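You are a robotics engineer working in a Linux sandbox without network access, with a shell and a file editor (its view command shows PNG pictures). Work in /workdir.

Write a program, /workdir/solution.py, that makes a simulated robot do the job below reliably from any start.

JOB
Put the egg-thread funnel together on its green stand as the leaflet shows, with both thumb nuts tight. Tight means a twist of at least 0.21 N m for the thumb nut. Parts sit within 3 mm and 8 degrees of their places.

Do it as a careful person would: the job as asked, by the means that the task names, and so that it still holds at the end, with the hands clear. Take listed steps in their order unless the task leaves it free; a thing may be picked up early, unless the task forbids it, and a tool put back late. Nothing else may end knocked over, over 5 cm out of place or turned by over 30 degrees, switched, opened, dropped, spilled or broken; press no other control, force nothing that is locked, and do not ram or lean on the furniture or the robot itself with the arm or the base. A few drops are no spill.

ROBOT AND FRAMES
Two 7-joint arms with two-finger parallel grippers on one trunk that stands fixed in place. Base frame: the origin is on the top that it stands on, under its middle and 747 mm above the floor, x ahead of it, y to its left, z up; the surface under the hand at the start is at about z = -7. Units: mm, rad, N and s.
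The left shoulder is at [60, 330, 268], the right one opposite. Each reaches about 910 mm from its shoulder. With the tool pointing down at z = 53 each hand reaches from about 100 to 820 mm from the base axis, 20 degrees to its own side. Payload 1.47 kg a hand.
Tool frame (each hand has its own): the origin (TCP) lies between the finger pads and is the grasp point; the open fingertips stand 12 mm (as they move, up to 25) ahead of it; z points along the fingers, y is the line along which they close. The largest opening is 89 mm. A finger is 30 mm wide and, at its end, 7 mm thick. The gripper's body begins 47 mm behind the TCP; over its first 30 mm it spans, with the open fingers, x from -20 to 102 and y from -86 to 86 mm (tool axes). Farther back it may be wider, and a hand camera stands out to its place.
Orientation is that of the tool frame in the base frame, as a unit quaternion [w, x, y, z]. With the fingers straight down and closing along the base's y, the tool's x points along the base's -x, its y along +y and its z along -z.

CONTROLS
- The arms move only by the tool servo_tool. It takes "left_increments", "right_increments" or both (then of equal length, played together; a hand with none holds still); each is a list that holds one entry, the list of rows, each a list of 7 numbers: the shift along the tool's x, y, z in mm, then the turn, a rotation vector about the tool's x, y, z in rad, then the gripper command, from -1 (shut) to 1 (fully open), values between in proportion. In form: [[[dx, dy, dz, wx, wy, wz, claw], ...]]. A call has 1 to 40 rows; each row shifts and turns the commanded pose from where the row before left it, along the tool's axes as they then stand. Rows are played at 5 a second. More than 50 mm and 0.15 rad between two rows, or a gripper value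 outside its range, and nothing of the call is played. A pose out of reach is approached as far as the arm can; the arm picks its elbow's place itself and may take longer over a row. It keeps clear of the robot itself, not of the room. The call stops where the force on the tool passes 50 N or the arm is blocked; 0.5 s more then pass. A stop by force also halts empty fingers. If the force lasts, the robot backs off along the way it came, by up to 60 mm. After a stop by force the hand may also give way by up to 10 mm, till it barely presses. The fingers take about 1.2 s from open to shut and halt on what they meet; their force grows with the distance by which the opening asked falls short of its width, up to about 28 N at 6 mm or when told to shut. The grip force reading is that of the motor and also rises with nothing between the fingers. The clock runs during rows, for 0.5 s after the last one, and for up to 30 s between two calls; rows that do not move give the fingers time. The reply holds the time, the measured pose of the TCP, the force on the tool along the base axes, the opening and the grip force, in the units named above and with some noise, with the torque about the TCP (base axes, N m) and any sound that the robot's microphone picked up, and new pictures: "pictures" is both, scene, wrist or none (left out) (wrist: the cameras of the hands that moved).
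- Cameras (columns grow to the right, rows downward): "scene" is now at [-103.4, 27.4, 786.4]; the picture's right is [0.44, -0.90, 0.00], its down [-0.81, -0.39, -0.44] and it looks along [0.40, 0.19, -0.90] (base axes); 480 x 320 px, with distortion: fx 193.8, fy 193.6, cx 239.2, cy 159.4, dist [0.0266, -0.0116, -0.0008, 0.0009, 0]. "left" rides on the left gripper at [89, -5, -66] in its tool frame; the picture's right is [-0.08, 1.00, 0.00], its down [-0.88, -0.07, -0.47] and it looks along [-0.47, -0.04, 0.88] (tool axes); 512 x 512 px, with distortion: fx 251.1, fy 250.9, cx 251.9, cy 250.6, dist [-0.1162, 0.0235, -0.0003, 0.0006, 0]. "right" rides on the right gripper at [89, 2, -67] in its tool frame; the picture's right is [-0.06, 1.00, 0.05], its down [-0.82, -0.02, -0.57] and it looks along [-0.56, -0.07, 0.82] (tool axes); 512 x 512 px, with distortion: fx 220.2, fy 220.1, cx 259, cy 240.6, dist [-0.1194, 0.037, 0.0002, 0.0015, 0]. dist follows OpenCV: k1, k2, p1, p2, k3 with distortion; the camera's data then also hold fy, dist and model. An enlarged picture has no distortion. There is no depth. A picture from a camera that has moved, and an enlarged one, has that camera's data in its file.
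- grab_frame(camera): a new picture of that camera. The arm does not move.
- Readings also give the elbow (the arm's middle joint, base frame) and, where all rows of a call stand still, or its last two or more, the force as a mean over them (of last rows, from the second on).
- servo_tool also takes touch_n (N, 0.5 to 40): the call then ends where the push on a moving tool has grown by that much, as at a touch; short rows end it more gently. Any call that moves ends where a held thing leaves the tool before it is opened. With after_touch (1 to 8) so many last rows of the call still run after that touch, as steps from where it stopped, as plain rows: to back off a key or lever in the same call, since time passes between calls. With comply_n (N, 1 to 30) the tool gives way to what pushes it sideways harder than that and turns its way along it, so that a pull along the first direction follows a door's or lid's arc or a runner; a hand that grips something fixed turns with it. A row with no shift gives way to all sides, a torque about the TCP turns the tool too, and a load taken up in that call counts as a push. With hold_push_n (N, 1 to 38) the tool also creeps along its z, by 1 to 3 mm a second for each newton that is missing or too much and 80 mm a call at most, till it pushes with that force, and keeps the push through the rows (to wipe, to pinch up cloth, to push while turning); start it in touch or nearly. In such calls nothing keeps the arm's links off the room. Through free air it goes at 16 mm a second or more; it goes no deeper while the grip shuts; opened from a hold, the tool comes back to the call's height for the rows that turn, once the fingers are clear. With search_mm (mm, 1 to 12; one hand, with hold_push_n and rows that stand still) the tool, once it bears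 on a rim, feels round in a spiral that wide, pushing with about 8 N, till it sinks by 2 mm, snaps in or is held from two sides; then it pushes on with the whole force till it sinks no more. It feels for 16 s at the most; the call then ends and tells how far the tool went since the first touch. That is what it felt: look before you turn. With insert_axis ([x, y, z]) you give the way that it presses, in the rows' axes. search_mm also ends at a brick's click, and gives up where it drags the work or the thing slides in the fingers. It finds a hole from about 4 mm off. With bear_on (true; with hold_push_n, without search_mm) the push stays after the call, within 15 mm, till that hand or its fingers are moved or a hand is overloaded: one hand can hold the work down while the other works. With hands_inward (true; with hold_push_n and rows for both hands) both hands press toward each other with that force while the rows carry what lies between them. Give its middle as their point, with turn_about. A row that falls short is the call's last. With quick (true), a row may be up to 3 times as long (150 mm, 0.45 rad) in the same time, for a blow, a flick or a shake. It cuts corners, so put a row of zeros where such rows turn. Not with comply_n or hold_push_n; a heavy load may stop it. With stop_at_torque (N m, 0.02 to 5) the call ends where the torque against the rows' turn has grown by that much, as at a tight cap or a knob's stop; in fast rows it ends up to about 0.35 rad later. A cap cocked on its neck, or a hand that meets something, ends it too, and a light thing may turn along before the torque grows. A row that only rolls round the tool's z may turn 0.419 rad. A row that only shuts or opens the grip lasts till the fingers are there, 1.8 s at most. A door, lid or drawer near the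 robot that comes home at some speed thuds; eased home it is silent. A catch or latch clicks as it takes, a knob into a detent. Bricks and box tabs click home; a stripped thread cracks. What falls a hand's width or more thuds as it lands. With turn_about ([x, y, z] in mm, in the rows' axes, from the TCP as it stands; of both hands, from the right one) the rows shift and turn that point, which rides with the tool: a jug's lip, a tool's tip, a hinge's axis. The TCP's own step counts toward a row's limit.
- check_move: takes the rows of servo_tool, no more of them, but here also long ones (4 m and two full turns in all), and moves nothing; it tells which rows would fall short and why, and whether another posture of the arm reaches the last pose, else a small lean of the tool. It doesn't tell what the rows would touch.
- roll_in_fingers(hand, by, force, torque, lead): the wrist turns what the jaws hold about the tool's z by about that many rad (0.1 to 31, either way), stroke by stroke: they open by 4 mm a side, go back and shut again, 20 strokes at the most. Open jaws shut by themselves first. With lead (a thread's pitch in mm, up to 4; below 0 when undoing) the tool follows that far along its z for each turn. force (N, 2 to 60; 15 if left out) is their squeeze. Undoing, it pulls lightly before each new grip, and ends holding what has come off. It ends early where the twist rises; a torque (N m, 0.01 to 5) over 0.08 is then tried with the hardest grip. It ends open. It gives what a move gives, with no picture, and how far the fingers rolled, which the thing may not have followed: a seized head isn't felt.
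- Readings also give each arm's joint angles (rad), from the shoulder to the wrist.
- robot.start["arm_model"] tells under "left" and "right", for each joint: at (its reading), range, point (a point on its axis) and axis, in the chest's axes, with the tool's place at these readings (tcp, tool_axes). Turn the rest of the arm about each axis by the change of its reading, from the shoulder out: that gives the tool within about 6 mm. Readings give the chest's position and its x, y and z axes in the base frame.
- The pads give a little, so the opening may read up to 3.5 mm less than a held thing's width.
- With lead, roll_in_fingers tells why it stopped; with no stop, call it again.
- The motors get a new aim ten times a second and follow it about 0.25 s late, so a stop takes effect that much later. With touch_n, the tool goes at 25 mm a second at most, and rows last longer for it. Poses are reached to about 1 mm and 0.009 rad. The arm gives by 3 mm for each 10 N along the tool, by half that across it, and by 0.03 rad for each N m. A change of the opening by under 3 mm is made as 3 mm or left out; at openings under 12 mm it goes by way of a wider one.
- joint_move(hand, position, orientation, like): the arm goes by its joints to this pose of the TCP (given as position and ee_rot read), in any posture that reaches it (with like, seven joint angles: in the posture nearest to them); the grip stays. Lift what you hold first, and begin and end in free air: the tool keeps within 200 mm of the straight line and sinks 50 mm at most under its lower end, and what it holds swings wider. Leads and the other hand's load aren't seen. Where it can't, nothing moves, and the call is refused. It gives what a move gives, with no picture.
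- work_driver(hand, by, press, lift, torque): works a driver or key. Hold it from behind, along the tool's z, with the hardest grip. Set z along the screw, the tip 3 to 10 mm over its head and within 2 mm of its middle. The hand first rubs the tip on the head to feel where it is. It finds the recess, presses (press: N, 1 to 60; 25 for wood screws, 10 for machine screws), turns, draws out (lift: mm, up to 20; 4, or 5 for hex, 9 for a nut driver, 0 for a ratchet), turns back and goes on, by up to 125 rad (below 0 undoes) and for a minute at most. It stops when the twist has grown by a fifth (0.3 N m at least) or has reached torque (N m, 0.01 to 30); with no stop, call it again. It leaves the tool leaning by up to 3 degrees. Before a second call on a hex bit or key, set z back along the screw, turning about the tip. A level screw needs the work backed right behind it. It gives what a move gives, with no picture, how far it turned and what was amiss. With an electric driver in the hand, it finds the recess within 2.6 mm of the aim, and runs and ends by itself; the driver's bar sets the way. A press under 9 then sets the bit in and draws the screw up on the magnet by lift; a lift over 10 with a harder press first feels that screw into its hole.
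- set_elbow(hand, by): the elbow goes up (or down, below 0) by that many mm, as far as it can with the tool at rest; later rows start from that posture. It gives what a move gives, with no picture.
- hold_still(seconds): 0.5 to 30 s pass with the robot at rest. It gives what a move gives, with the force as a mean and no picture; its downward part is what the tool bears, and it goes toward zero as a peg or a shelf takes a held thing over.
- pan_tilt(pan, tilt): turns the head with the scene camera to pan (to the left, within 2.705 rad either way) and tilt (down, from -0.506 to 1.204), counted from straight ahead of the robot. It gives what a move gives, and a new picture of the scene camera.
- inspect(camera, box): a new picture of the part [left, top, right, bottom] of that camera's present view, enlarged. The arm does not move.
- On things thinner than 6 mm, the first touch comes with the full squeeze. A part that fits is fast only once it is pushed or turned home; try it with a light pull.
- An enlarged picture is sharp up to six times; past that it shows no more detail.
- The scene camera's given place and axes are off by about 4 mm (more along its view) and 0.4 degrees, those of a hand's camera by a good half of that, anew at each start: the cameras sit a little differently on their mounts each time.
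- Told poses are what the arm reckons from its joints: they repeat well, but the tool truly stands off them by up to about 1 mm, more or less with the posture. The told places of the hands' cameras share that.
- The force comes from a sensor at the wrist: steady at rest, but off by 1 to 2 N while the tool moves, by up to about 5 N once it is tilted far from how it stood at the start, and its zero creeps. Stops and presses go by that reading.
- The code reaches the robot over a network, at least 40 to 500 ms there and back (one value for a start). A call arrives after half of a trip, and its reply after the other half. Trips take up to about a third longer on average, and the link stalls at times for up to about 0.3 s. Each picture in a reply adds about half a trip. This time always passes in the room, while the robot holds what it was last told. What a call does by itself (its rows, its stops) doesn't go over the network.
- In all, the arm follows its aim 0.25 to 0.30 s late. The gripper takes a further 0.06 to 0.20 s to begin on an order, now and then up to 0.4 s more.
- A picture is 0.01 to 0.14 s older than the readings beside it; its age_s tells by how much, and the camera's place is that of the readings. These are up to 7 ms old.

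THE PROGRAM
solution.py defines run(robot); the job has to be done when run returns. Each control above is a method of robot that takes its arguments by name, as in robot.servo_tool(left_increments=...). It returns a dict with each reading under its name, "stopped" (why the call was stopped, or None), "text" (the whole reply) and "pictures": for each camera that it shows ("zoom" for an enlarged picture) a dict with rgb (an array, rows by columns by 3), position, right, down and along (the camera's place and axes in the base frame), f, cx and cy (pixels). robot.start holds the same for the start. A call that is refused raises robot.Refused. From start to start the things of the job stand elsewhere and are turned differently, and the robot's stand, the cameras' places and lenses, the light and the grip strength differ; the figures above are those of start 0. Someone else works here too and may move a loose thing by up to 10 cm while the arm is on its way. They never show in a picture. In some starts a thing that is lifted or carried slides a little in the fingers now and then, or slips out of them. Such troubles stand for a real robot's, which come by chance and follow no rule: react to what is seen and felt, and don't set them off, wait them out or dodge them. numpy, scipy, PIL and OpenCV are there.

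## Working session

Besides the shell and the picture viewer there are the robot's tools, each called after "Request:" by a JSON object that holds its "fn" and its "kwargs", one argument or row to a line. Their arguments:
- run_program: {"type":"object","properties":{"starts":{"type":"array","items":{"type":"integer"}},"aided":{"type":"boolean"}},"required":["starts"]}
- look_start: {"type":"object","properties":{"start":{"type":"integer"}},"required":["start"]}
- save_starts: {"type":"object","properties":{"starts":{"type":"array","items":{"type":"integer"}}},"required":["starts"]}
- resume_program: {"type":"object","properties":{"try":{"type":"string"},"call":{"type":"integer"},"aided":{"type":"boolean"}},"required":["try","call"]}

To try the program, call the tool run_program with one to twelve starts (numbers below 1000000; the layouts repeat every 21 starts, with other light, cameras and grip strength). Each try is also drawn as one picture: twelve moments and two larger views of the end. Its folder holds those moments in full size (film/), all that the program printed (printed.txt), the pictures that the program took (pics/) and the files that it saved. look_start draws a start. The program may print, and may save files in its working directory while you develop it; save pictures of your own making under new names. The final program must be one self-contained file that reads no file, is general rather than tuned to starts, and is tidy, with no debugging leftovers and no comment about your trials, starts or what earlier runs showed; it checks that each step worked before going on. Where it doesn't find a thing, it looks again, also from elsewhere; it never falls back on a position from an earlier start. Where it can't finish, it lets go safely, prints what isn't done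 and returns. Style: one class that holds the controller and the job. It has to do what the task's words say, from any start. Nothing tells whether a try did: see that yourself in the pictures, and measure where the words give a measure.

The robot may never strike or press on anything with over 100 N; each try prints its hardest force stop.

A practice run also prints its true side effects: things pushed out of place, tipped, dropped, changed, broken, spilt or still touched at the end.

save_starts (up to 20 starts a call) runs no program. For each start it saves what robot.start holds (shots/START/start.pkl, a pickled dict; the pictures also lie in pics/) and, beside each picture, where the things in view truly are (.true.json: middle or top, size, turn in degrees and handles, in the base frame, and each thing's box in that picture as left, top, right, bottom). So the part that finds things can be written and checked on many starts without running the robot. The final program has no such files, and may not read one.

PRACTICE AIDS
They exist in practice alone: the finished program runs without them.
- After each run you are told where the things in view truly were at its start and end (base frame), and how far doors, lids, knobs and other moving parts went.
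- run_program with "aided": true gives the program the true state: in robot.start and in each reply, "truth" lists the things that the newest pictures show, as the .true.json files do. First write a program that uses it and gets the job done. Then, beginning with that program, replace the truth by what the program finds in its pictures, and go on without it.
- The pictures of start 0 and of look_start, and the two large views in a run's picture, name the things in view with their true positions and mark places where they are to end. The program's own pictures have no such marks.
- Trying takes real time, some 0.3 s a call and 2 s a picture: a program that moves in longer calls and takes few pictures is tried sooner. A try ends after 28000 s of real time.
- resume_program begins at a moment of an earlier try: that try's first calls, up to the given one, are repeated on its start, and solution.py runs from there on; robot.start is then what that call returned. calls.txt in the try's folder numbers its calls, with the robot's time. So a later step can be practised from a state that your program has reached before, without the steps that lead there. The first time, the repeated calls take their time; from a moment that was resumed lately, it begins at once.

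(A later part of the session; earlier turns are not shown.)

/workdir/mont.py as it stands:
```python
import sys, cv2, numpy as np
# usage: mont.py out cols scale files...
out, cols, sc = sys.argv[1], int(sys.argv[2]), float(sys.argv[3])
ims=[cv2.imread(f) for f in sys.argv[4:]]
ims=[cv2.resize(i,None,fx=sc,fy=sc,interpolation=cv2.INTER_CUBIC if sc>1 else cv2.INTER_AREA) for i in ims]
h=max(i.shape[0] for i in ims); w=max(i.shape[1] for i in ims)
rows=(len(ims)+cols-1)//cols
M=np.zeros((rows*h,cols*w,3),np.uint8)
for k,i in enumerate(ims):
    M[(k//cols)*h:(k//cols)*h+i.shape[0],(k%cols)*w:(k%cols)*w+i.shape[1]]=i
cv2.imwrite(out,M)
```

View /workdir/start0/pics/000_scene.png

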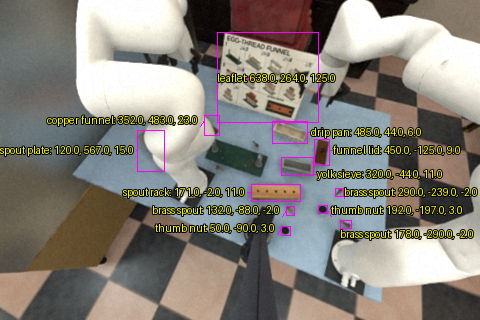

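```bash
cd /workdir; cat dev/e5.py; cat runs/010_start1/printed.txt | cut -c1-260 | head -90
```

```text
import pickle
def H(p,R):
    T=np.eye(4); T[:3,:3]=R; T[:3,3]=p; return T
class C(B):
    cmd={}
    def pose(s,h): return s.cmd[h] if h in s.cmd else B.pose(s,h)
    def move(s,h,p,R,step=40,rot=0.14,claw=None,**k):
        rows=s.rows(h,p,R,step,rot,claw)
        r=s.upd(s.r.servo_tool(**{h+'_increments':[rows]},**k))
        p1,R1=B.pose(s,h); s.cmd[h]=(p1,R1) if r['stopped'] else (np.array(p,float),R)
        print('move',h,np.array(p),'err',p1-p,np.round(np.degrees(Rot.from_matrix(R1@R.T).as_rotvec()),2),r['stopped'] and r['stopped'][:90],'F',r[h+'_ft_force'],r[h+'_wrist_torque'],'w',r[h+'_grip_width'],'t',r['clock'])
        return r
    def jm(s,h,p,R):
        r=B.jm(s,h,p,R)
        if r: s.cmd[h]=(np.array(p,float),R)
        return r
def run(robot):
    b=C(robot)
    def truth(r,name):
        for t in r['truth']:
            if name in t['name']: print('   ',t)
    def mv(h,T,**k): return b.move(h,T[:3,3],T[:3,:3],**k)
    def jm(h,T): return b.jm(h,T[:3,3],T[:3,:3])
    def up(T,z): return H([0,0,z],np.eye(3))@T
    def look(h,P,rad):
        r=robot.grab_frame(camera=h); p=r['pictures'][h]; b.zoom(h,p,P,rad); return r
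    def carry(name,h,src,dst,G,op,rad=140,lift=170,over=35,touch=4,deep=-2,op2=None,fin=None):
        print('=====',name)
        jm(h,up(src@G,lift)); b.grip(h,op); mv(h,up(src@G,15)); mv(h,src@G,step=5,touch_n=8); b.grip(h,-1)
        mv(h,up(src@G,30),step=10); mv(h,up(src@G,lift+60)); r=b.upd(robot.hold_still(seconds=0.5)); print('weight',r[h+'_mean force'],r[h+'_wrist_torque'])
        jm(h,up(dst@G,110)); mv(h,up(dst@G,over)); look(h,dst[:3,3]+[0,0,over],rad)
        r=mv(h,up(dst@G,deep),step=3,touch_n=touch)
        if fin: fin()
        else: b.grip(h,op2 or op)
        p,R=b.pose(h); mv(h,up(H(p,R),100)); truth(look(h,dst[:3,3],rad),name)
    P=lambda x,y,z,a: H([x,y,z],Rz(np.radians(a)))
    S=P(265.86,102.02,-4,82.11)
    b.move('left',[450,213,400],down(180)); b.move('right',[550,-330,400],down(180))
    b.jm('left',[400,480,350],down(90)); b.jm('right',[400,-330,350],down(90))
    p=np.array([400,-330,350.])
    for d in ([0,0,0],[0,0,0],[0,0,-30],[0,0,0],[.5,0,0],[.5,0,0],[.5,0,0],[-.5,0,0],[-.5,0,0],[0,0,-10],[0,.5,0],[0,.5,0],[0,-.5,0],[0,-.5,0],[0,0,-10],[0,0,-3],[0,0,-3],[0,0,3],[0,0,-3]):
        p=p+d; b.move('right',p,down(90))
    carry('pan','right',P(277.1,-185.9,-4,88.7),S@P(0,0,15,0),H([-10,0,30],down(0,8)),0.7)
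    b.jm('right',[400,-330,350],down(90))
    carry('plate','left',P(206.4,446,14,-89.3),S@P(0,0,95,180),H([0,0,17],down(0,0)),0.6)
    b.jm('left',[400,480,350],down(90))
    A=Rz(np.radians(137))@Ry(np.radians(79)); tip=np.array([438,-293,1])-20.5*A[:,2]+[-.75,-1.22,-.06]
    ax=A@Rot.from_rotvec(np.radians([5.2,.5,0])).as_matrix()[:,2]
    yaw=np.degrees(np.arctan2(-ax[1],-ax[0]))
    Rs=Rz(np.radians(yaw))@Ry(np.radians(-79.5)); sp=H(tip,Rs)
    R=down(yaw,48); head=tip+35.5*ax
    G=np.linalg.inv(sp)@H(head-R@np.array([-10.4,0,20.4]),R)
    carry('spout','right',sp,S@P(0,0,103-30,0),G,-0.2,rad=40,over=40,touch=2,op2=-0.5)
    b.jm('right',[400,-330,350],down(90))
    carry('gasket','left',P(317.7,418.9,14,-81.76),S@P(0,0,103,180),H([0,0,19.5],down(0,0)),0.6,over=25)
    carry('funnel','left',P(473.1,347.8,-4,-82.3),S@P(0,0,107,180),H([0,0,58],down(0,0)),0.6,over=25)
    b.jm('left',[400,480,350],down(90))
    def screw():
        for i in range(2):
            r=b.upd(robot.roll_in_fingers(hand='right',by=31,force=15,torque=0.3,lead=1.25)); print(r['text']); truth(look('right',r['right_position'],60),'nut')
        b.cmd.pop('right')
    carry('nut','right',P(252.15,-298.3,-4,90),S@P(-106,0,109,180),H([0,0,34],down(0,0)),0.2,rad=40,over=25,fin=screw)
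    b.jm('right',[400,-330,350],down(90))
    carry('sieve','right',P(351.3,-97.85,-4,91.4),S@P(0,0,142,0),H([0,0,48],down(0,0)),0.6,over=35)
    carry('lid','right',P(347.8,-252.35,-4,77.2),S@P(0,0,171,0),H([0,0,40],down(0,0)),0.1,over=20)
    b.jm('right',[400,-330,350],down(90))
move left [450 213 400] err [0.1 0.2 0.1] [0.   0.   0.11] None F [-0.1, -0.1, 0.0] [0.03, -0.01, 0.0] w 88.8 t 1.4
move right [ 550 -330  400] err [-0.4 -0.6 -0.3] [ 0.    0.   -0.11] None F [0.1, -0.1, -0.2] [0.0, 0.03, 0.0] w 88.8 t 2.8
jm left [400. 480. 350.] [-0.39 -0.36 -0.02  2.05 -0.01  1.45  1.16] dq [ 0.02 -0.   -0.02  0.   -0.01 -0.    0.01] dp [ 0.4 -0.1 -0.4] None sim 4.8 real 2.8
jm right [ 400. -330.  350.] [-0.   -0.47  0.    2.13  0.    1.47 -1.57] dq [ 0.02 -0.   -0.02  0.   -0.   -0.    0.  ] dp [-0.1 -0.4 -0.3] None sim 3.0 real 1.8
move right [ 400. -330.  350.] err [ 0.1 -0.3 -0.2] [ 0.16 -0.    0.16] None F [-0.1, -0.1, -0.2] [0.02, -0.01, 0.0] w 88.8 t 11.3
move right [ 400. -330.  350.] err [ 0.1 -0.3 -0.2] [ 0.16 -0.    0.16] None F [0.1, 0.1, 0.1] [-0.01, 0.01, 0.0] w 88.8 t 12.1
move right [ 400. -330.  320.] err [ 0.3 -0.5  0.2] [0.08 0.08 0.16] None F [0.3, -0.1, -0.2] [0.02, 0.05, 0.01] w 88.8 t 12.9
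move right [ 400. -330.  320.] err [-0.1 -0.5 -0.2] [ 0.16 -0.    0.16] None F [0.3, -0.1, -0.1] [0.02, 0.05, 0.01] w 88.8 t 13.7
move right [ 400.5 -330.   320. ] err [ 0.1 -0.2 -0.4] [ 0.16 -0.    0.16] None F [0.0, 0.1, 0.0] [-0.01, 0.0, 0.01] w 88.8 t 14.5
move right [ 401. -330.  320.] err [-0.3 -0.2 -0.2] [ 0.16 -0.    0.16] None F [0.1, -0.1, 0.2] [0.03, 0.02, 0.01] w 88.8 t 15.3
move right [ 401.5 -330.   320. ] err [ 0.3 -0.1 -0.4] [ 0.16 -0.    0.16] None F [0.2, -0.2, -0.2] [0.05, 0.03, 0.01] w 88.8 t 16.1
move right [ 401. -330.  320.] err [ 0.  -0.2 -0.3] [ 0.16 -0.    0.16] None F [-0.1, -0.2, -0.1] [0.03, -0.01, 0.01] w 88.8 t 16.9
move right [ 400.5 -330.   320. ] err [ 0.5 -0.2 -0.3] [ 0.16 -0.    0.16] None F [0.3, -0.3, -0.2] [0.05, 0.06, 0.01] w 88.8 t 17.7
move right [ 400.5 -330.   310. ] err [ 0.  -0.3  0. ] [ 0.16 -0.    0.16] None F [-0.1, -0.3, -0.1] [0.04, -0.01, 0.0] w 88.8 t 18.5
move right [ 400.5 -329.5  310. ] err [-0.4  0.1  0.2] [ 0.16 -0.    0.16] None F [0.2, -0.1, -0.1] [0.01, 0.03, 0.0] w 88.8 t 19.3
move right [ 400.5 -329.   310. ] err [-0.4 -0.5  0.2] [ 0.16 -0.    0.16] None F [0.1, -0.3, 0.0] [0.03, 0.01, 0.0] w 88.8 t 20.1
move right [ 400.5 -329.5  310. ] err [-0.4  0.   0.2] [ 0.16 -0.    0.16] None F [0.3, -0.3, 0.0] [0.04, 0.05, 0.0] w 88.8 t 20.9
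move right [ 400.5 -330.   310. ] err [-0.4 -0.6 -0.1] [ 0.16 -0.    0.16] None F [0.1, -0.2, -0.1] [0.03, 0.01, 0.0] w 88.8 t 21.7
move right [ 400.5 -330.   300. ] err [ 0.2 -0.4 -0.1] [0.08 0.08 0.16] None F [-0.1, -0.1, -0.2] [0.02, -0.01, 0.01] w 88.8 t 22.5
move right [ 400.5 -330.   297. ] err [ 0.2 -0.4  0.2] [ 0.16 -0.    0.16] None F [0.1, 0.0, 0.1] [0.0, 0.02, 0.01] w 88.8 t 23.3
move right [ 400.5 -330.   294. ] err [ 0.2 -0.6  0.3] [ 0.16 -0.    0.16] None F [0.1, -0.3, -0.1] [0.05, 0.01, -0.01] w 88.8 t 24.1
move right [ 400.5 -330.   297. ] err [-0.4 -0.6 -0.4] [ 0.16 -0.    0.16] None F [-0.2, -0.1, -0.2] [0.03, -0.02, 0.0] w 88.8 t 24.9
move right [ 400.5 -330.   294. ] err [ 0.  -0.6 -0.3] [ 0.16 -0.    0.16] None F [0.0, -0.1, 0.0] [0.02, -0.01, 0.01] w 88.8 t 25.6
===== pan
jm right [ 276.87 -195.9   196.  ] [ 0.48 -0.84 -0.02  2.82  0.12  1.09 -1.14] dq [ 0.01 -0.   -0.    0.   -0.01 -0.    0.  ] dp [-0.17  0.4  -0.  ] None sim 1.6 real 0.9
grip right 0.7 76.0 0.0 [0.1, 0.0, 0.2] 28.4
move right [ 276.87 -195.9    41.  ] err [0.43 0.1  0.3 ] [-0.13 -0.01  0.24] None F [0.0, -0.1, -0.1] [0.02, 0.0, 0.0] w 76.0 t 29.8
move right [ 276.87 -195.9    26.  ] err [ 0.23 -0.6   0.  ] [-0.05 -0.08  0.16] None F [0.0, 0.0, 0.0] [-0.01, 0.02, 0.01] w 76.0 t 31.0
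grip right -1 54.0 27.7 [0.1, 0.2, 0.0] 32.9
move right [ 276.87 -195.9    56.  ] err [-0.07 -0.2  -0.1 ] [-0.05 -0.08  0.16] None F [0.0, 0.2, -1.0] [-0.04, -0.01, 0.0] w 54.0 t 34.1
move right [ 276.87 -195.9   256.  ] err [-0.67  0.2  -0.9 ] [-0.05 -0.08  0.08] None F [-0.3, 0.2, -1.3] [-0.01, -0.04, 0.0] w 54.0 t 35.7
weight [0.03, -0.11, -1.12] [0.01, 0.03, 0.01]
jm right [264.49  92.12 151.  ] [ 0.62  0.02  0.49  2.3   0.06  0.7  -0.37] dq [ 0.04  0.   -0.05 -0.    0.    0.   -0.  ] dp [-0.09  0.48 -0.1 ] None sim 2.0 real 1.8
move right [264.49  92.11  76.  ] err [-0.09 -0.31  0.3 ] [-0.03  0.06  0.09] None F [0.0, 0.1, -1.0] [-0.01, 0.01, 0.0] w 54.0 t 39.8
zoom [5, 38, 503, 512] 0.92 times; it has an f, cx and cy of its own
move right [264.49  92.11  39.  ] err [0.21 0.39 1.  ] [-0.03  0.05  0.17] None F [-1.2, -1.5, 4.7] [-0.15, -0.13, -0.07] w 54.0 t 43.4
grip right 0.7 75.2 0.1 [-0.3, -0.1, 0.2] 44.6
move right [264.49  92.11 139.  ] err [-0.29 -0.31  0.2 ] [-0.03  0.05  0.17] None F [-0.3, 0.1, -0.2] [-0.01, -0.04, 0.0] w 75.2 t 45.8
zoom [105, 87, 395, 377] 1.59 times; it has an f, cx and cy of its own
    {'name': 'drip pan', 'centre': [266.0, 103.0, 23.0], 'size': [150.0, 54.0, 26.0], 'yaw': -98.0, 'tilt': 0, 'foot_top_z': [10.0, 36.0]}
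jm right [ 400. -330.  350.] [-0.   -0.47  0.    2.13  0.    1.47 -1.57] dq [ 0.02 -0.   -0.02  0.   -0.   -0.    0.01] dp [-0.7 -0.5  0.2] None sim 2.6 real 1.4
===== plate
jm left [206.4 446.  201. ] [-0.68 -1.12  0.01  2.9   0.01  1.36 -2.24] dq [ 0.03 -0.   -0.03  0.   -0.02  0.    0.03] dp [-0.7  0.1 -0. ] None sim 4.6 real 2.8
grip left 0.6 70.8 0.1 [-0.2, 0.0, 0.3] 54.3
move left [206.4 446.   46. ] err [ 0.  -0.4  0. ] [-0.33  0.16 -0.05] None F [-0.2, -0.2, 0.5] [0.04, 0.0, -0.01] w 70.8 t 56.7
move left [206.4 446.   31. ] err [0.  0.2 0.1] [-0.08 -0.08 -0.05] None F [-0.1, 0.1, 0.1] [0.0, 0.01, 0.01] w 70.8 t 57.9
grip left -1 56.0 27.5 [0.0, 0.0, 0.5] 59.8
move left [206.4 446.   61. ] err [-0.5 -0.4  0.3] [-0.08 -0.08 -0.05] None F [-0.2, 0.4, -2.7] [-0.05, -0.02, 0.0] w 56.0 t 61.0
move left [206.4 446.  261. ] err [ 0.2 -0.2 -0.6] [-0.    0.16 -0.05] None F [0.1, 0.2, -2.9] [-0.03, 0.02, 0.0] w 56.0 t 62.6
weight [-0.04, 0.08, -2.79] [-0.01, 0.0, 0.01]
jm left [265.86 102.02 218.  ] [ 0.82 -0.56  0.02  2.58  0.01  1.12 -0.88] dq [-0.  0.  0. -0.  0.  0. -0.] dp [ 0.24  0.08 -0.3 ] None sim 2.5 real 2.4
move left [265.86 102.02 143.  ] err [0.44 0.28 0.5 ] [0.09 0.08 0.02] None F [0.0, -0.1, -2.7] [0.02, 0.02, 0.0] w 56.0 t 67.9
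zoom [0, 0, 512, 512] 0.78 times; it has an f, cx and cy of its own
move left [265.86 102.02 106.  ] err [ 0.44 -0.32  2.2 ] [0.09 0.08 0.02] stopped in row 13 (left hand): the force on the tool changed by as much as was asked; the  F [0.0, 0.0, -2.7] [0.0, 0.01, 0.01] w 56.0 t 71.7
grip left 0.6 71.6 0.1 [-0.1, 0.0, 0.0] 72.9
move left [266.3 101.7 208.2] err [-1.1  0.3  0.3] [-0.09 -0.08 -0.  ] None F [-0.1, 0.0, 0.0] [0.0, 0.01, -0.01] w 71.6 t 74.1
zoom [59, 14, 447, 402] 1.15 times; it has an f, cx and cy of its own
    {'name': 'spout plate', 'centre': [266.0, 102.0, 95.0], 'size': [244.0, 56.0, 8.0], 'yaw': 82.0, 'tilt': 0, 'foot_top_z': [91.0, 99.0]}
    {'name': 'plate rest', 'centre': [271.0, 426.0, 5.0], 'size': [162.0, 140.0, 18.0], 'yaw': -96.0, 'tilt': 0, 'foot_top_z': [-4.0, 14.0]}
jm left [400. 480. 350.] [-0.39 -0.36 -0.02  2.05 -0.01  1.45  1.16] dq [ 0. -0. -0.  0.  0. -0. -0.] dp [ 0.1 -0.1  0.3] None sim 3.3 real 1.8
===== spout
jm right [ 423.28 -275.76  194.85] [ 0.42 -0.39  0.13  2.69 -1.02  0.95  2.06] dq [-0.04 -0.    0.04  0.    0.01 -0.01 -0.01] dp [-0.58 -0.04  0.35] None sim 4.8 real 2.8
grip right -0.2 35.2 0.1 [0.4, 0.2, 0.1] 83.8
move right [ 423.28 -275.76   39.85] err [-0.38  0.46 -0.25] [-0.12 -0.03  0.07] None F [0.9, 0.4, 0.1] [-0.02, 0.1, -0.09] w 35.2 t 85.2
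move right [ 423.28 -275.76   24.85] err [-0.18  0.16  0.65] [-0.16 -0.01  0.16] None F [0.5, 0.1, 0.1] [0.01, 0.07, -0.05] w 35.2 t 86.4
grip right -1 15.2 27.9 [0.6, 0.2, 0.2] 87.9
move right [ 423.28 -275.76   54.85] err [-0.28  0.66 -0.05] [-0.08  0.07  0.05] None F [0.5, 0.2, -0.2] [-0.01, 0.05, -0.06] w 15.2 t 89.1
move right [ 423.28 -275.76  254.85] err [-0.68  0.46 -0.05] [-0.08  0.07  0.05] None F [0.6, 0.2, -0.2] [-0.01, 0.05, -0.06] w 15.2 t 90.7
weight [0.39, 0.11, -0.29] [-0.01, 0.03, -0.04]
jm right [268.54 121.34 226.46] [ 1.22  0.58 -0.03  1.23 -0.11  1.86 -0.24] dq [-0.02 -0.    0.03  0.01 -0.01 -0.01  0.01] dp [-0.04 -0.14 -0.86] None sim 3.4 real 3.3
move right [268.54 121.33 156.46] err [-0.14  0.67  0.64] [ 0.23 -0.1  -0.18] None F [0.3, -0.3, -0.2] [0.04, 0.04, -0.02] w 15.2 t 97.0
zoom [191, 202, 316, 327] 3.97 times; it has an f, cx and cy of its own
move right [268.54 121.33 114.46] err [ 0.06  0.47 14.04] [ 0.23 -0.1  -0.18] stopped in row 11 (right hand): the force on the tool changed by as much as was asked; the F [0.2, -0.2, 0.5] [0.06, 0.01, -0.03] w 15.2 t 100.1
grip right -0.5 22.0 0.1 [0.1, -0.9, 2.4] 101.8
move right [268.6 121.8 228.5] err [ 0.2 -0.2 -0.5] [-0.07  0.08 -0.02] None F [0.4, -0.3, -0.5] [0.01, 0.06, -0.03] w 22.0 t 103.0
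zoom [204, 104, 295, 195] 5.17 times; it has an f, cx and cy of its own
    {'name': 'spout plate', 'centre': [266.0, 102.0, 95.0], 'size': [244.0, 56.0, 8.0], 'yaw': 82.0, 'tilt': 0, 'foot_top_z': [91.0, 99.0]}
    {'name': 'brass spout', 'centre': [376.0, 142.0, 1.0], 'size': [16.0, 16.0, 41.0], 'yaw': -24.0, 'tilt': 79, 'foot_top_z': [-12.0, 15.0]}
    {'name': 'brass spout', 'centre': [448.0, -43.0, 1.0], 'size': [16.0, 16.0, 41.0], 'yaw': 125.0, 'tilt': 79, 'foot_top_z': [-12.0, 15.0]}
    {'name': 'brass spout', 'centre': [421.0, 135.0, 1.0], 'size': [16.0, 16.0, 41.0], 'yaw': -20.0, 'tilt': 79, 'foot_top_z': [-12.0, 15.0]}
    {'name': 'brass spout', 'centre': [266.0, 102.0, 89.0], 'size': [16.0, 16.0, 41.0], 'yaw': 4.0, 'tilt': 0, 'foot_top_z': [69.0, 110.0]}
    {'name': 'brass spout', 'centre': [171.0, -200.0, 21.0], 'size': [16.0, 16.0, 41.0], 'yaw': 96.0, 'tilt': 10, 'foot_top_z': [0.0, 43.0]}
    {'name': 'spout rack', 'centre': [141.0, -180.0, 14.0], 'size': [192.0, 52.0, 36.0], 'yaw': -94.0, 'tilt': 0, 'foot_top_z': [-4.0, 32.0]}
jm right [ 400. -330.  350.] [-0.   -0.47  0.    2.13  0.    1.47 -1.57] dq [ 0.02  0.   -0.01  0.   -0.    0.    0.01] dp [-0.5 -0.1 -0.4] None sim 2.7 real 1.4
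===== gasket
jm left [317.7 418.9 203.5] [-0.32 -0.69 -0.01  2.7  -0.01  1.13 -1.75] dq [-0.01  0.    0.01 -0.    0.01  0.   -0.01] dp [ 0.6 -0.1 -0. ] None sim 4.1 real 2.3
grip left 0.6 71.6 0.0 [0.0, 0.0, 0.2] 110.6
move left [317.7 418.9  48.5] err [-0.3 -0.8 -0.4] [-0.02  0.32  0.04] None F [-0.2, 0.1, 0.4] [0.0, -0.01, 0.0] w 71.6 t 112.0
move left [317.7 418.9  33.5] err [ 0.4 -0.7 -0.2] [0.08 0.09 0.04] None F [-0.3, 0.2, 0.2] [-0.03, -0.02, 0.0] w 71.6 t 113.2
grip left -1 39.6 23.5 [-0.1, -0.2, 1.0] 115.2
```

```bash
cd /workdir; ls runs/010_start1/pics/*.png | wc -l; python mont.py /tmp/a.png 6 0.5 $(ls runs/010_start1/pics/*_left.png runs/010_start1/pics/*_right.png | sort | sed -n 3,32p)
```

```text
39
```

View /tmp/a.png

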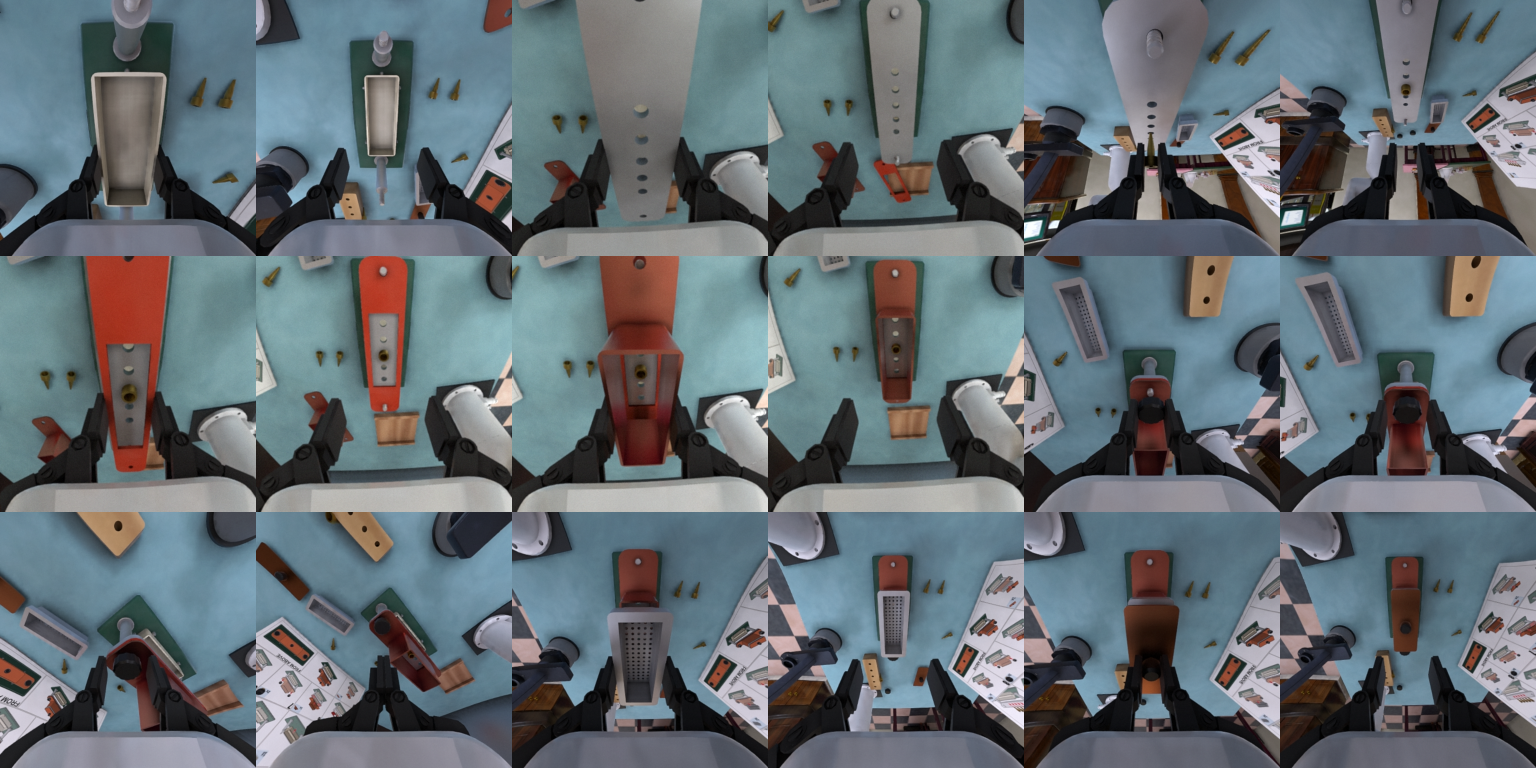

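```bash
cd /workdir; cat runs/010_start1/pics/085_right.json; echo; cat runs/010_start1/pics/086_zoom.json; echo; grep -n -A14 "===== nut" runs/010_start1/printed.txt | cut -c1-900; grep -n -A12 "===== gasket" runs/010_start1/printed.txt | cut -c1-250
```

```text
{"position": [280.1, 234.9, 168.1], "right": [0.9898, -0.1421, 0.002], "down": [-0.0728, -0.4945, 0.8661], "along": [-0.1222, -0.8574, -0.4998], "f": 227.9, "cx": 246.5, "cy": 240.6, "fy": 227.6, "dist": [-0.1469, 0.053, 0.0003, 0.0006, 0], "model": "radial", "age_s": 0.047}
{"position": [280.1, 234.9, 168.0], "right": [0.9898, -0.1421, 0.002], "down": [-0.0728, -0.4944, 0.8662], "along": [-0.1222, -0.8575, -0.4997], "f": 904.1, "cx": 226.9, "cy": 156.6, "age_s": 0.035}
122:===== nut
123-jm right [ 252.15 -298.3   200.  ] [ 0.15 -1.07  0.01  2.89  0.01  1.33 -1.42] dq [-0.01 -0.    0.01  0.    0.01  0.   -0.01] dp [-0.05 -0.1  -0.1 ] None sim 1.7 real 1.2
124-grip right 0.2 53.2 0.1 [0.1, -0.1, 0.1] 153.1
125-move right [ 252.15 -298.3    45.  ] err [-0.55  0.   -0.5 ] [-0.08  0.08  0.  ] None F [0.1, -0.1, 0.0] [0.02, 0.03, 0.0] w 53.2 t 155.6
126-move right [ 252.15 -298.3    30.  ] err [-0.05  0.1  -0.5 ] [-0.08  0.08  0.  ] None F [0.2, -0.3, 0.2] [0.05, 0.04, 0.01] w 53.2 t 156.8
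127-grip right -1 30.0 27.6 [0.0, -0.1, 0.4] 158.4
128-move right [ 252.15 -298.3    60.  ] err [-0.55  0.2   0.2 ] [-0.16  0.    0.  ] None F [0.1, -0.2, -0.5] [0.04, 0.01, -0.01] w 30.0 t 159.6
129-move right [ 252.15 -298.3   260.  ] err [-0.15  0.5  -0.4 ] [-0.16  0.    0.  ] None F [0.3, 0.1, -0.2] [0.0, 0.04, -0.02] w 30.0 t 161.2
130-weight [0.16, -0.01, -0.23] [0.04, 0.02, -0.02]
131-jm right [251.31  -2.98 249.  ] [ 1.03 -0.32  0.01  2.3   0.    1.16  2.75] dq [-0.07 -0.    0.06  0.    0.02  0.   -0.02] dp [ 0.29 -0.22 -0.  ] None sim 4.6 real 4.9
132-move right [251.31  -2.98 164.  ] err [-0.01  0.48  0.1 ] [0.   0.   0.19] None F [0.0, 0.3, 0.0] [-0.01, 0.0, -0.01] w 30.0 t 168.2
133-zoom [185, 224, 321, 361] 3.55 times; it has an f, cx and cy of its own
134-move right [251.31  -2.98 137.  ] err [-0.01  0.38 10.4 ] [0.   0.   0.35] stopped in row 8 (right hand): the force on the tool changed by as much as was asked; the  F [-0.2, 0.3, 0.6] [0.01, -0.01, 0.0] w 30.0 t 170.5
135-clock: 231.2
136-left_position: [400.1, 479.8, 350.1]
85:===== gasket
86-jm left [317.7 418.9 203.5] [-0.32 -0.69 -0.01  2.7  -0.01  1.13 -1.75] dq [-0.01  0.    0.01 -0.    0.01  0.   -0.01] dp [ 0.6 -0.1 -0. ] None sim 4.1 real 2.3
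87-grip left 0.6 71.6 0.0 [0.0, 0.0, 0.2] 110.6
88-move left [317.7 418.9  48.5] err [-0.3 -0.8 -0.4] [-0.02  0.32  0.04] None F [-0.2, 0.1, 0.4] [0.0, -0.01, 0.0] w 71.6 t 112.0
89-move left [317.7 418.9  33.5] err [ 0.4 -0.7 -0.2] [0.08 0.09 0.04] None F [-0.3, 0.2, 0.2] [-0.03, -0.02, 0.0] w 71.6 t 113.2
90-grip left -1 39.6 23.5 [-0.1, -0.2, 1.0] 115.2
91-move left [317.7 418.9  63.5] err [-0.4 -0.5  0.2] [0.08 0.09 0.04] None F [0.0, 0.2, -0.5] [-0.02, 0.03, 0.01] w 39.6 t 116.3
92-move left [317.7 418.9 263.5] err [ 0.  -0.1 -0.6] [-0.01  0.16  0.04] None F [-0.3, 0.0, -0.4] [0.01, -0.03, 0.01] w 39.6 t 117.9
93-weight [-0.41, -0.03, -0.41] [0.01, -0.04, 0.0]
94-jm left [265.86 102.02 228.5 ] [ 0.82 -0.57  0.02  2.56  0.01  1.15 -0.88] dq [-0.01  0.    0.01 -0.    0.01  0.   -0.01] dp [ 0.44 -0.32  0.1 ] None sim 2.2 real 2.7
95-move left [265.86 102.02 143.5 ] err [ 0.24 -0.02 -0.1 ] [0.17 0.15 0.19] None F [-0.3, 0.0, -0.4] [0.0, -0.02, 0.01] w 39.6 t 122.4
96-zoom [0, 0, 512, 512] 0.78 times; it has an f, cx and cy of its own
97-move left [265.86 102.02 116.5 ] err [ 0.54 -0.72 17.9 ] [0.01 0.16 0.19] stopped in row 5 (left hand): the force on the tool changed by as much as was asked; the c F [-0.1, 0.1, -0.1] [-0.03, 0.0, 0.01] w 39.6 t 124.3
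```

```bash
cd /workdir; sed -n 135,215p runs/010_start1/printed.txt | cut -c1-400; sed -n 98,121p runs/010_start1/printed.txt | cut -c1-250
```

```text
clock: 231.2
left_position: [400.1, 479.8, 350.1]
left_ee_rot: [0.001, 0.708, 0.707, -0.001]
left_ft_force: [-0.2, 0.0, 0.3]
left_mean force: [-0.22, 0.01, 0.25]
left_wrist_torque: [0.0, -0.01, 0.01]
left_grip_width: 71.6
left_finger_force: 0.0
left_joint angles: [-0.375, -0.358, -0.031, 2.049, -0.009, 1.452, 1.164]
left_elbow: [9.0, 312.0, 561.0]
right_position: [251.1, -3.2, 144.7]
right_ee_rot: [0.003, -0.655, 0.756, -0.002]
right_ft_force: [0.0, -0.2, 0.0]
right_mean force: [0.13, -0.15, -0.16]
right_wrist_torque: [0.04, 0.02, 0.0]
right_grip_width: 44.4
right_finger_force: 0.0
right_joint angles: [0.36, -0.239, 0.679, 2.498, 0.194, 0.838, 2.606]
right_elbow: [21.2, -310.0, 561.8]
chest position: [0.0, 0.0, 268.0]
chest axes: [[1.0, 0.0, 0.0], [0.0, 1.0, 0.0], [0.0, 0.0, 1.0]]
head pan, tilt: [0.183, 1.066]
fingers rolled: 15.708
strokes: 6
zoom [122, 209, 387, 474] 1.75 times; it has an f, cx and cy of its own
    {'name': 'thumb nut', 'centre': [251.0, -3.0, 120.0], 'size': [30.0, 30.0, 20.0], 'yaw': -128.0, 'tilt': 0, 'foot_top_z': [110.0, 130.0]}
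    {'name': 'thumb nut', 'centre': [180.0, -331.0, 6.0], 'size': [30.0, 30.0, 20.0], 'yaw': -28.0, 'tilt': 0, 'foot_top_z': [-4.0, 16.0]}
clock: 292.7
left_position: [400.1, 479.8, 350.1]
left_ee_rot: [0.001, 0.708, 0.707, -0.001]
left_ft_force: [-0.3, -0.1, 0.3]
left_mean force: [-0.28, 0.03, 0.18]
left_wrist_torque: [0.02, -0.02, 0.01]
left_grip_width: 71.6
left_finger_force: 0.0
left_joint angles: [-0.375, -0.358, -0.031, 2.049, -0.009, 1.452, 1.164]
left_elbow: [9.0, 312.0, 561.0]
right_position: [251.1, -2.8, 140.8]
right_ee_rot: [-0.001, -0.352, 0.936, -0.002]
right_ft_force: [0.1, -0.3, 0.1]
right_mean force: [0.14, -0.22, 0.04]
right_wrist_torque: [0.06, 0.02, -0.01]
right_grip_width: 44.4
right_finger_force: 0.1
right_joint angles: [-0.154, -0.44, 1.164, 2.475, 0.51, 0.922, 3.067]
right_elbow: [-37.0, -266.1, 541.8]
chest position: [0.0, 0.0, 268.0]
chest axes: [[1.0, 0.0, 0.0], [0.0, 1.0, 0.0], [0.0, 0.0, 1.0]]
head pan, tilt: [0.183, 1.066]
fingers rolled: 16.406
strokes: 6
zoom [123, 209, 387, 473] 1.75 times; it has an f, cx and cy of its own
    {'name': 'thumb nut', 'centre': [251.0, -3.0, 117.0], 'size': [30.0, 30.0, 20.0], 'yaw': 14.0, 'tilt': 0, 'foot_top_z': [107.0, 127.0]}
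    {'name': 'thumb nut', 'centre': [180.0, -331.0, 6.0], 'size': [30.0, 30.0, 20.0], 'yaw': -28.0, 'tilt': 0, 'foot_top_z': [-4.0, 16.0]}
move right [251.1  -2.8 240.8] err [ 1.  -0.3  0.1] [ 0.04 -0.11  0.36] None F [0.0, -0.4, 0.1] [0.07, 0.01, 0.0] w 0.0 t 294.1
zoom [211, 180, 293, 262] 6.15 times; it has an f, cx and cy of its own
    {'name': 'thumb nut', 'centre': [251.0, -3.0, 117.0], 'size': [30.0, 30.0, 20.0], 'yaw': 14.0, 'tilt': 0, 'foot_top_z': [107.0, 127.0]}
    {'name': 'thumb nut', 'centre': [180.0, -331.0, 6.0], 'size': [30.0, 30.0, 20.0], 'yaw': -28.0, 'tilt': 0, 'foot_top_z': [-4.0, 16.0]}
jm right [ 400. -330.  350.] [-0.   -0.47  0.    2.13  0.    1.47 -1.57] dq [ 0.02  0.   -0.01  0.   -0.01 -0.    0.01] dp [ 0.3 -0.2 -0.2] None sim 6.0 real 4.0
===== sieve
jm right [351.3  -97.85 214.  ] [ 0.63 -0.31  0.04  2.4   0.01  1.05 -0.93] dq [-0.01 -0.    0.02  0.   -0.    0.    0.01] dp [-0.8   0.05 -0.3 ] None sim 1.5 real 1.1
grip right 0.6 71.2 0.0 [0.3, -0.4, 0.1] 303.5
move right [351.3  -97.85  59.  ] err [-0.2  -0.15  0.1 ] [-0.16 -0.   -0.19] None F [0.2, -0.2, 0.2] [0.05, 0.05, 0.0] w 71.2 t 304.9
move right [351.3  -97.85  44.  ] err [-0.1  -0.05 -0.5 ] [-0.16 -0.   -0.27] None F [0.1, -0.2, -0.1] [0.05, 0.02, 0.0] w 71.2 t 306.1
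grip right -1 50.0 27.4 [0.1, -0.3, 0.0] 308.0
move right [351.3  -97.85  74.  ] err [0.2  0.45 0.2 ] [-0.08 -0.08  0.06] None F [0.2, -0.1, -0.6] [0.05, 0.03, 0.0] w 50.0 t 309.2
move right [351.3  -97.85 274.  ] err [0.1  0.05 0.2 ] [-0.16 -0.16  0.06] None F [0.0, -0.1, -0.7] [0.05, 0.0, 0.0] w 50.0 t 310.9
weight [0.13, -0.18, -0.91] [0.05, 0.03, 0.01]
jm right [265.86 102.02 296.  ] [-2.63 -1.78 -0.52  1.72 -1.74  2.63  0.58] dq [ 2.06  1.39  1.99  0.11  2.14 -1.25 -1.2 ] dp [-0.16  0.58 -0.  ] None sim 2.4 real 2.3
move right [265.86 102.02 221.  ] err [ 0.34  0.08 -0.1 ] [-0.08  0.09 -0.22] None F [0.2, -0.3, -0.7] [0.04, 0.04, -0.02] w 50.0 t 315.4
zoom [34, 58, 473, 497] 1.05 times; it has an f, cx and cy of its own
move right [265.86 102.02 184.  ] err [0.24 0.28 1.2 ] [-0.16  0.01 -0.14] None F [0.0, 0.0, 1.2] [0.03, 0.0, 0.02] w 50.0 t 319.1
grip right 0.6 71.2 0.0 [0.1, -0.1, -0.1] 320.5
move right [265.86 102.02 284.  ] err [0.34 0.08 0.6 ] [-0.01 -0.16 -0.14] None F [0.0, -0.1, -0.4] [0.03, -0.01, 0.0] w 71.2 t 321.7
zoom [112, 79, 387, 354] 1.68 times; it has an f, cx and cy of its own
    {'name': 'yolk sieve', 'centre': [266.0, 103.0, 156.0], 'size': [130.0, 50.0, 36.0], 'yaw': -98.0, 'tilt': 0, 'foot_top_z': [138.0, 174.0]}
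===== lid
jm right [ 347.8  -252.35  206.  ] [ 0.26 -0.58  0.    2.63  0.    1.09 -1.09] dq [ 0.01 -0.01 -0.    0.   -0.   -0.    0.  ] dp [-0.6   0.05  0.2 ] None sim 2.7 real 1.5
grip right 0.1 49.2 0.1 [0.0, 0.0, 0.0] 325.6
move right [ 347.8  -252.35   51.  ] err [-0.6   0.05 -0.3 ] [-0.07  0.09  0.05] None F [0.1, 0.0, 0.1] [0.01, 0.02, 0.01] w 49.2 t 327.0
move right [ 347.8  -252.35   36.  ] err [ 0.3   0.15 -0.4 ] [0.   0.   0.05] None F [0.2, -0.2, 0.2] [0.05, 0.03, -0.01] w 49.2 t 328.2
grip left 0.6 71.6 0.0 [-0.2, 0.0, 0.2] 125.7
move left [266.4 101.3 234.4] err [-1.2  0.9 -0.8] [0. 0. 0.] None F [-0.3, 0.2, -0.1] [0.0, -0.02, 0.01] w 71.2 t 126.9
zoom [72, 17, 435, 379] 1.25 times; it has an f, cx and cy of its own
    {'name': 'gasket', 'centre': [265.0, 102.0, 101.0], 'size': [244.0, 56.0, 4.0], 'yaw': 82.0, 'tilt': 0, 'foot_top_z': [99.0, 103.0]}
===== funnel
jm left [473.1 347.8 224. ] [ 0.02 -0.18 -0.06  2.25 -0.01  1.07 -1.47] dq [ 0.01  0.   -0.01 -0.01  0.    0.01 -0.01] dp [0.3 1.2 0.7] None sim 1.9 real 1.1
grip left 0.6 71.6 0.0 [-0.3, -0.1, 0.1] 129.6
move left [473.1 347.8  69. ] err [ 0.1 -0.2 -0.4] [ 0.01 -0.16 -0.16] None F [-0.2, 0.2, 0.5] [-0.01, -0.01, 0.01] w 71.6 t 130.9
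move left [473.1 347.8  54. ] err [ 0.  -0.2  0. ] [ 0.01 -0.16 -0.16] None F [-0.4, -0.1, 0.2] [0.01, -0.03, 0.01] w 71.6 t 132.1
grip left -1 44.8 27.6 [-0.9, -0.7, 0.5] 134.1
move left [473.1 347.8  84. ] err [-0.1  0.2  0.2] [ 0.01 -0.16 -0.16] None F [-0.3, 0.1, -3.2] [0.0, -0.01, 0.0] w 44.8 t 135.2
move left [473.1 347.8 284. ] err [-0.1 -0.6 -0.2] [-0.08 -0.09 -0.16] None F [0.0, 0.1, -3.4] [0.0, 0.03, 0.01] w 44.8 t 136.9
weight [-0.12, 0.19, -3.24] [-0.03, 0.01, 0.0]
jm left [265.86 102.02 271.  ] [ 0.82 -0.59  0.02  2.45  0.01  1.28 -0.88] dq [-0.01  0.    0.01 -0.    0.    0.   -0.01] dp [ 0.04 -0.32  0.1 ] None sim 1.9 real 1.9
move left [265.86 102.02 186.  ] err [ 0.34 -0.82 -0.1 ] [ 0.25  0.06 -0.14] None F [-0.1, 0.0, -3.3] [0.0, 0.02, 0.01] w 44.8 t 140.9
zoom [0, 2, 510, 512] 0.78 times; it has an f, cx and cy of its own
move left [265.86 102.02 159.  ] err [ 0.24 -0.12  1.9 ] [ 0.08 -0.09 -0.14] stopped in row 9 (left hand): the force on the tool changed by as much as was asked; the c F [0.0, 0.0, -2.6] [-0.04, -0.04, 0.01] w 44.8 t 143.9
grip left 0.6 71.6 0.1 [-0.1, 0.1, 0.2] 145.3
move left [266.1 101.9 260.9] err [-0.4  0.1 -0.4] [-0.09 -0.08 -0.09] None F [-0.2, 0.1, -0.2] [0.0, -0.01, 0.0] w 71.6 t 146.5
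zoom [88, 20, 421, 353] 1.37 times; it has an f, cx and cy of its own
    {'name': 'copper funnel', 'centre': [266.0, 102.0, 133.0], 'size': [244.0, 56.0, 60.0], 'yaw': -98.0, 'tilt': 0, 'foot_top_z': [103.0, 163.0]}
    {'name': 'funnel lid', 'centre': [348.0, -252.0, 12.0], 'size': [130.0, 50.0, 32.0], 'yaw': -103.0, 'tilt': 0, 'foot_top_z': [-4.0, 28.0]}
    {'name': 'funnel stand', 'centre': [266.0, 102.0, 55.0], 'size': [270.0, 110.0, 118.0], 'yaw': -98.0, 'tilt': 0, 'foot_top_z': [-4.0, 114.0]}
jm left [400. 480. 350.] [-0.39 -0.36 -0.02  2.05 -0.01  1.45  1.16] dq [ 0.01 -0.   -0.01 -0.   -0.    0.    0.  ] dp [-0.   0.1  0.5] None sim 3.5 real 2.1
```

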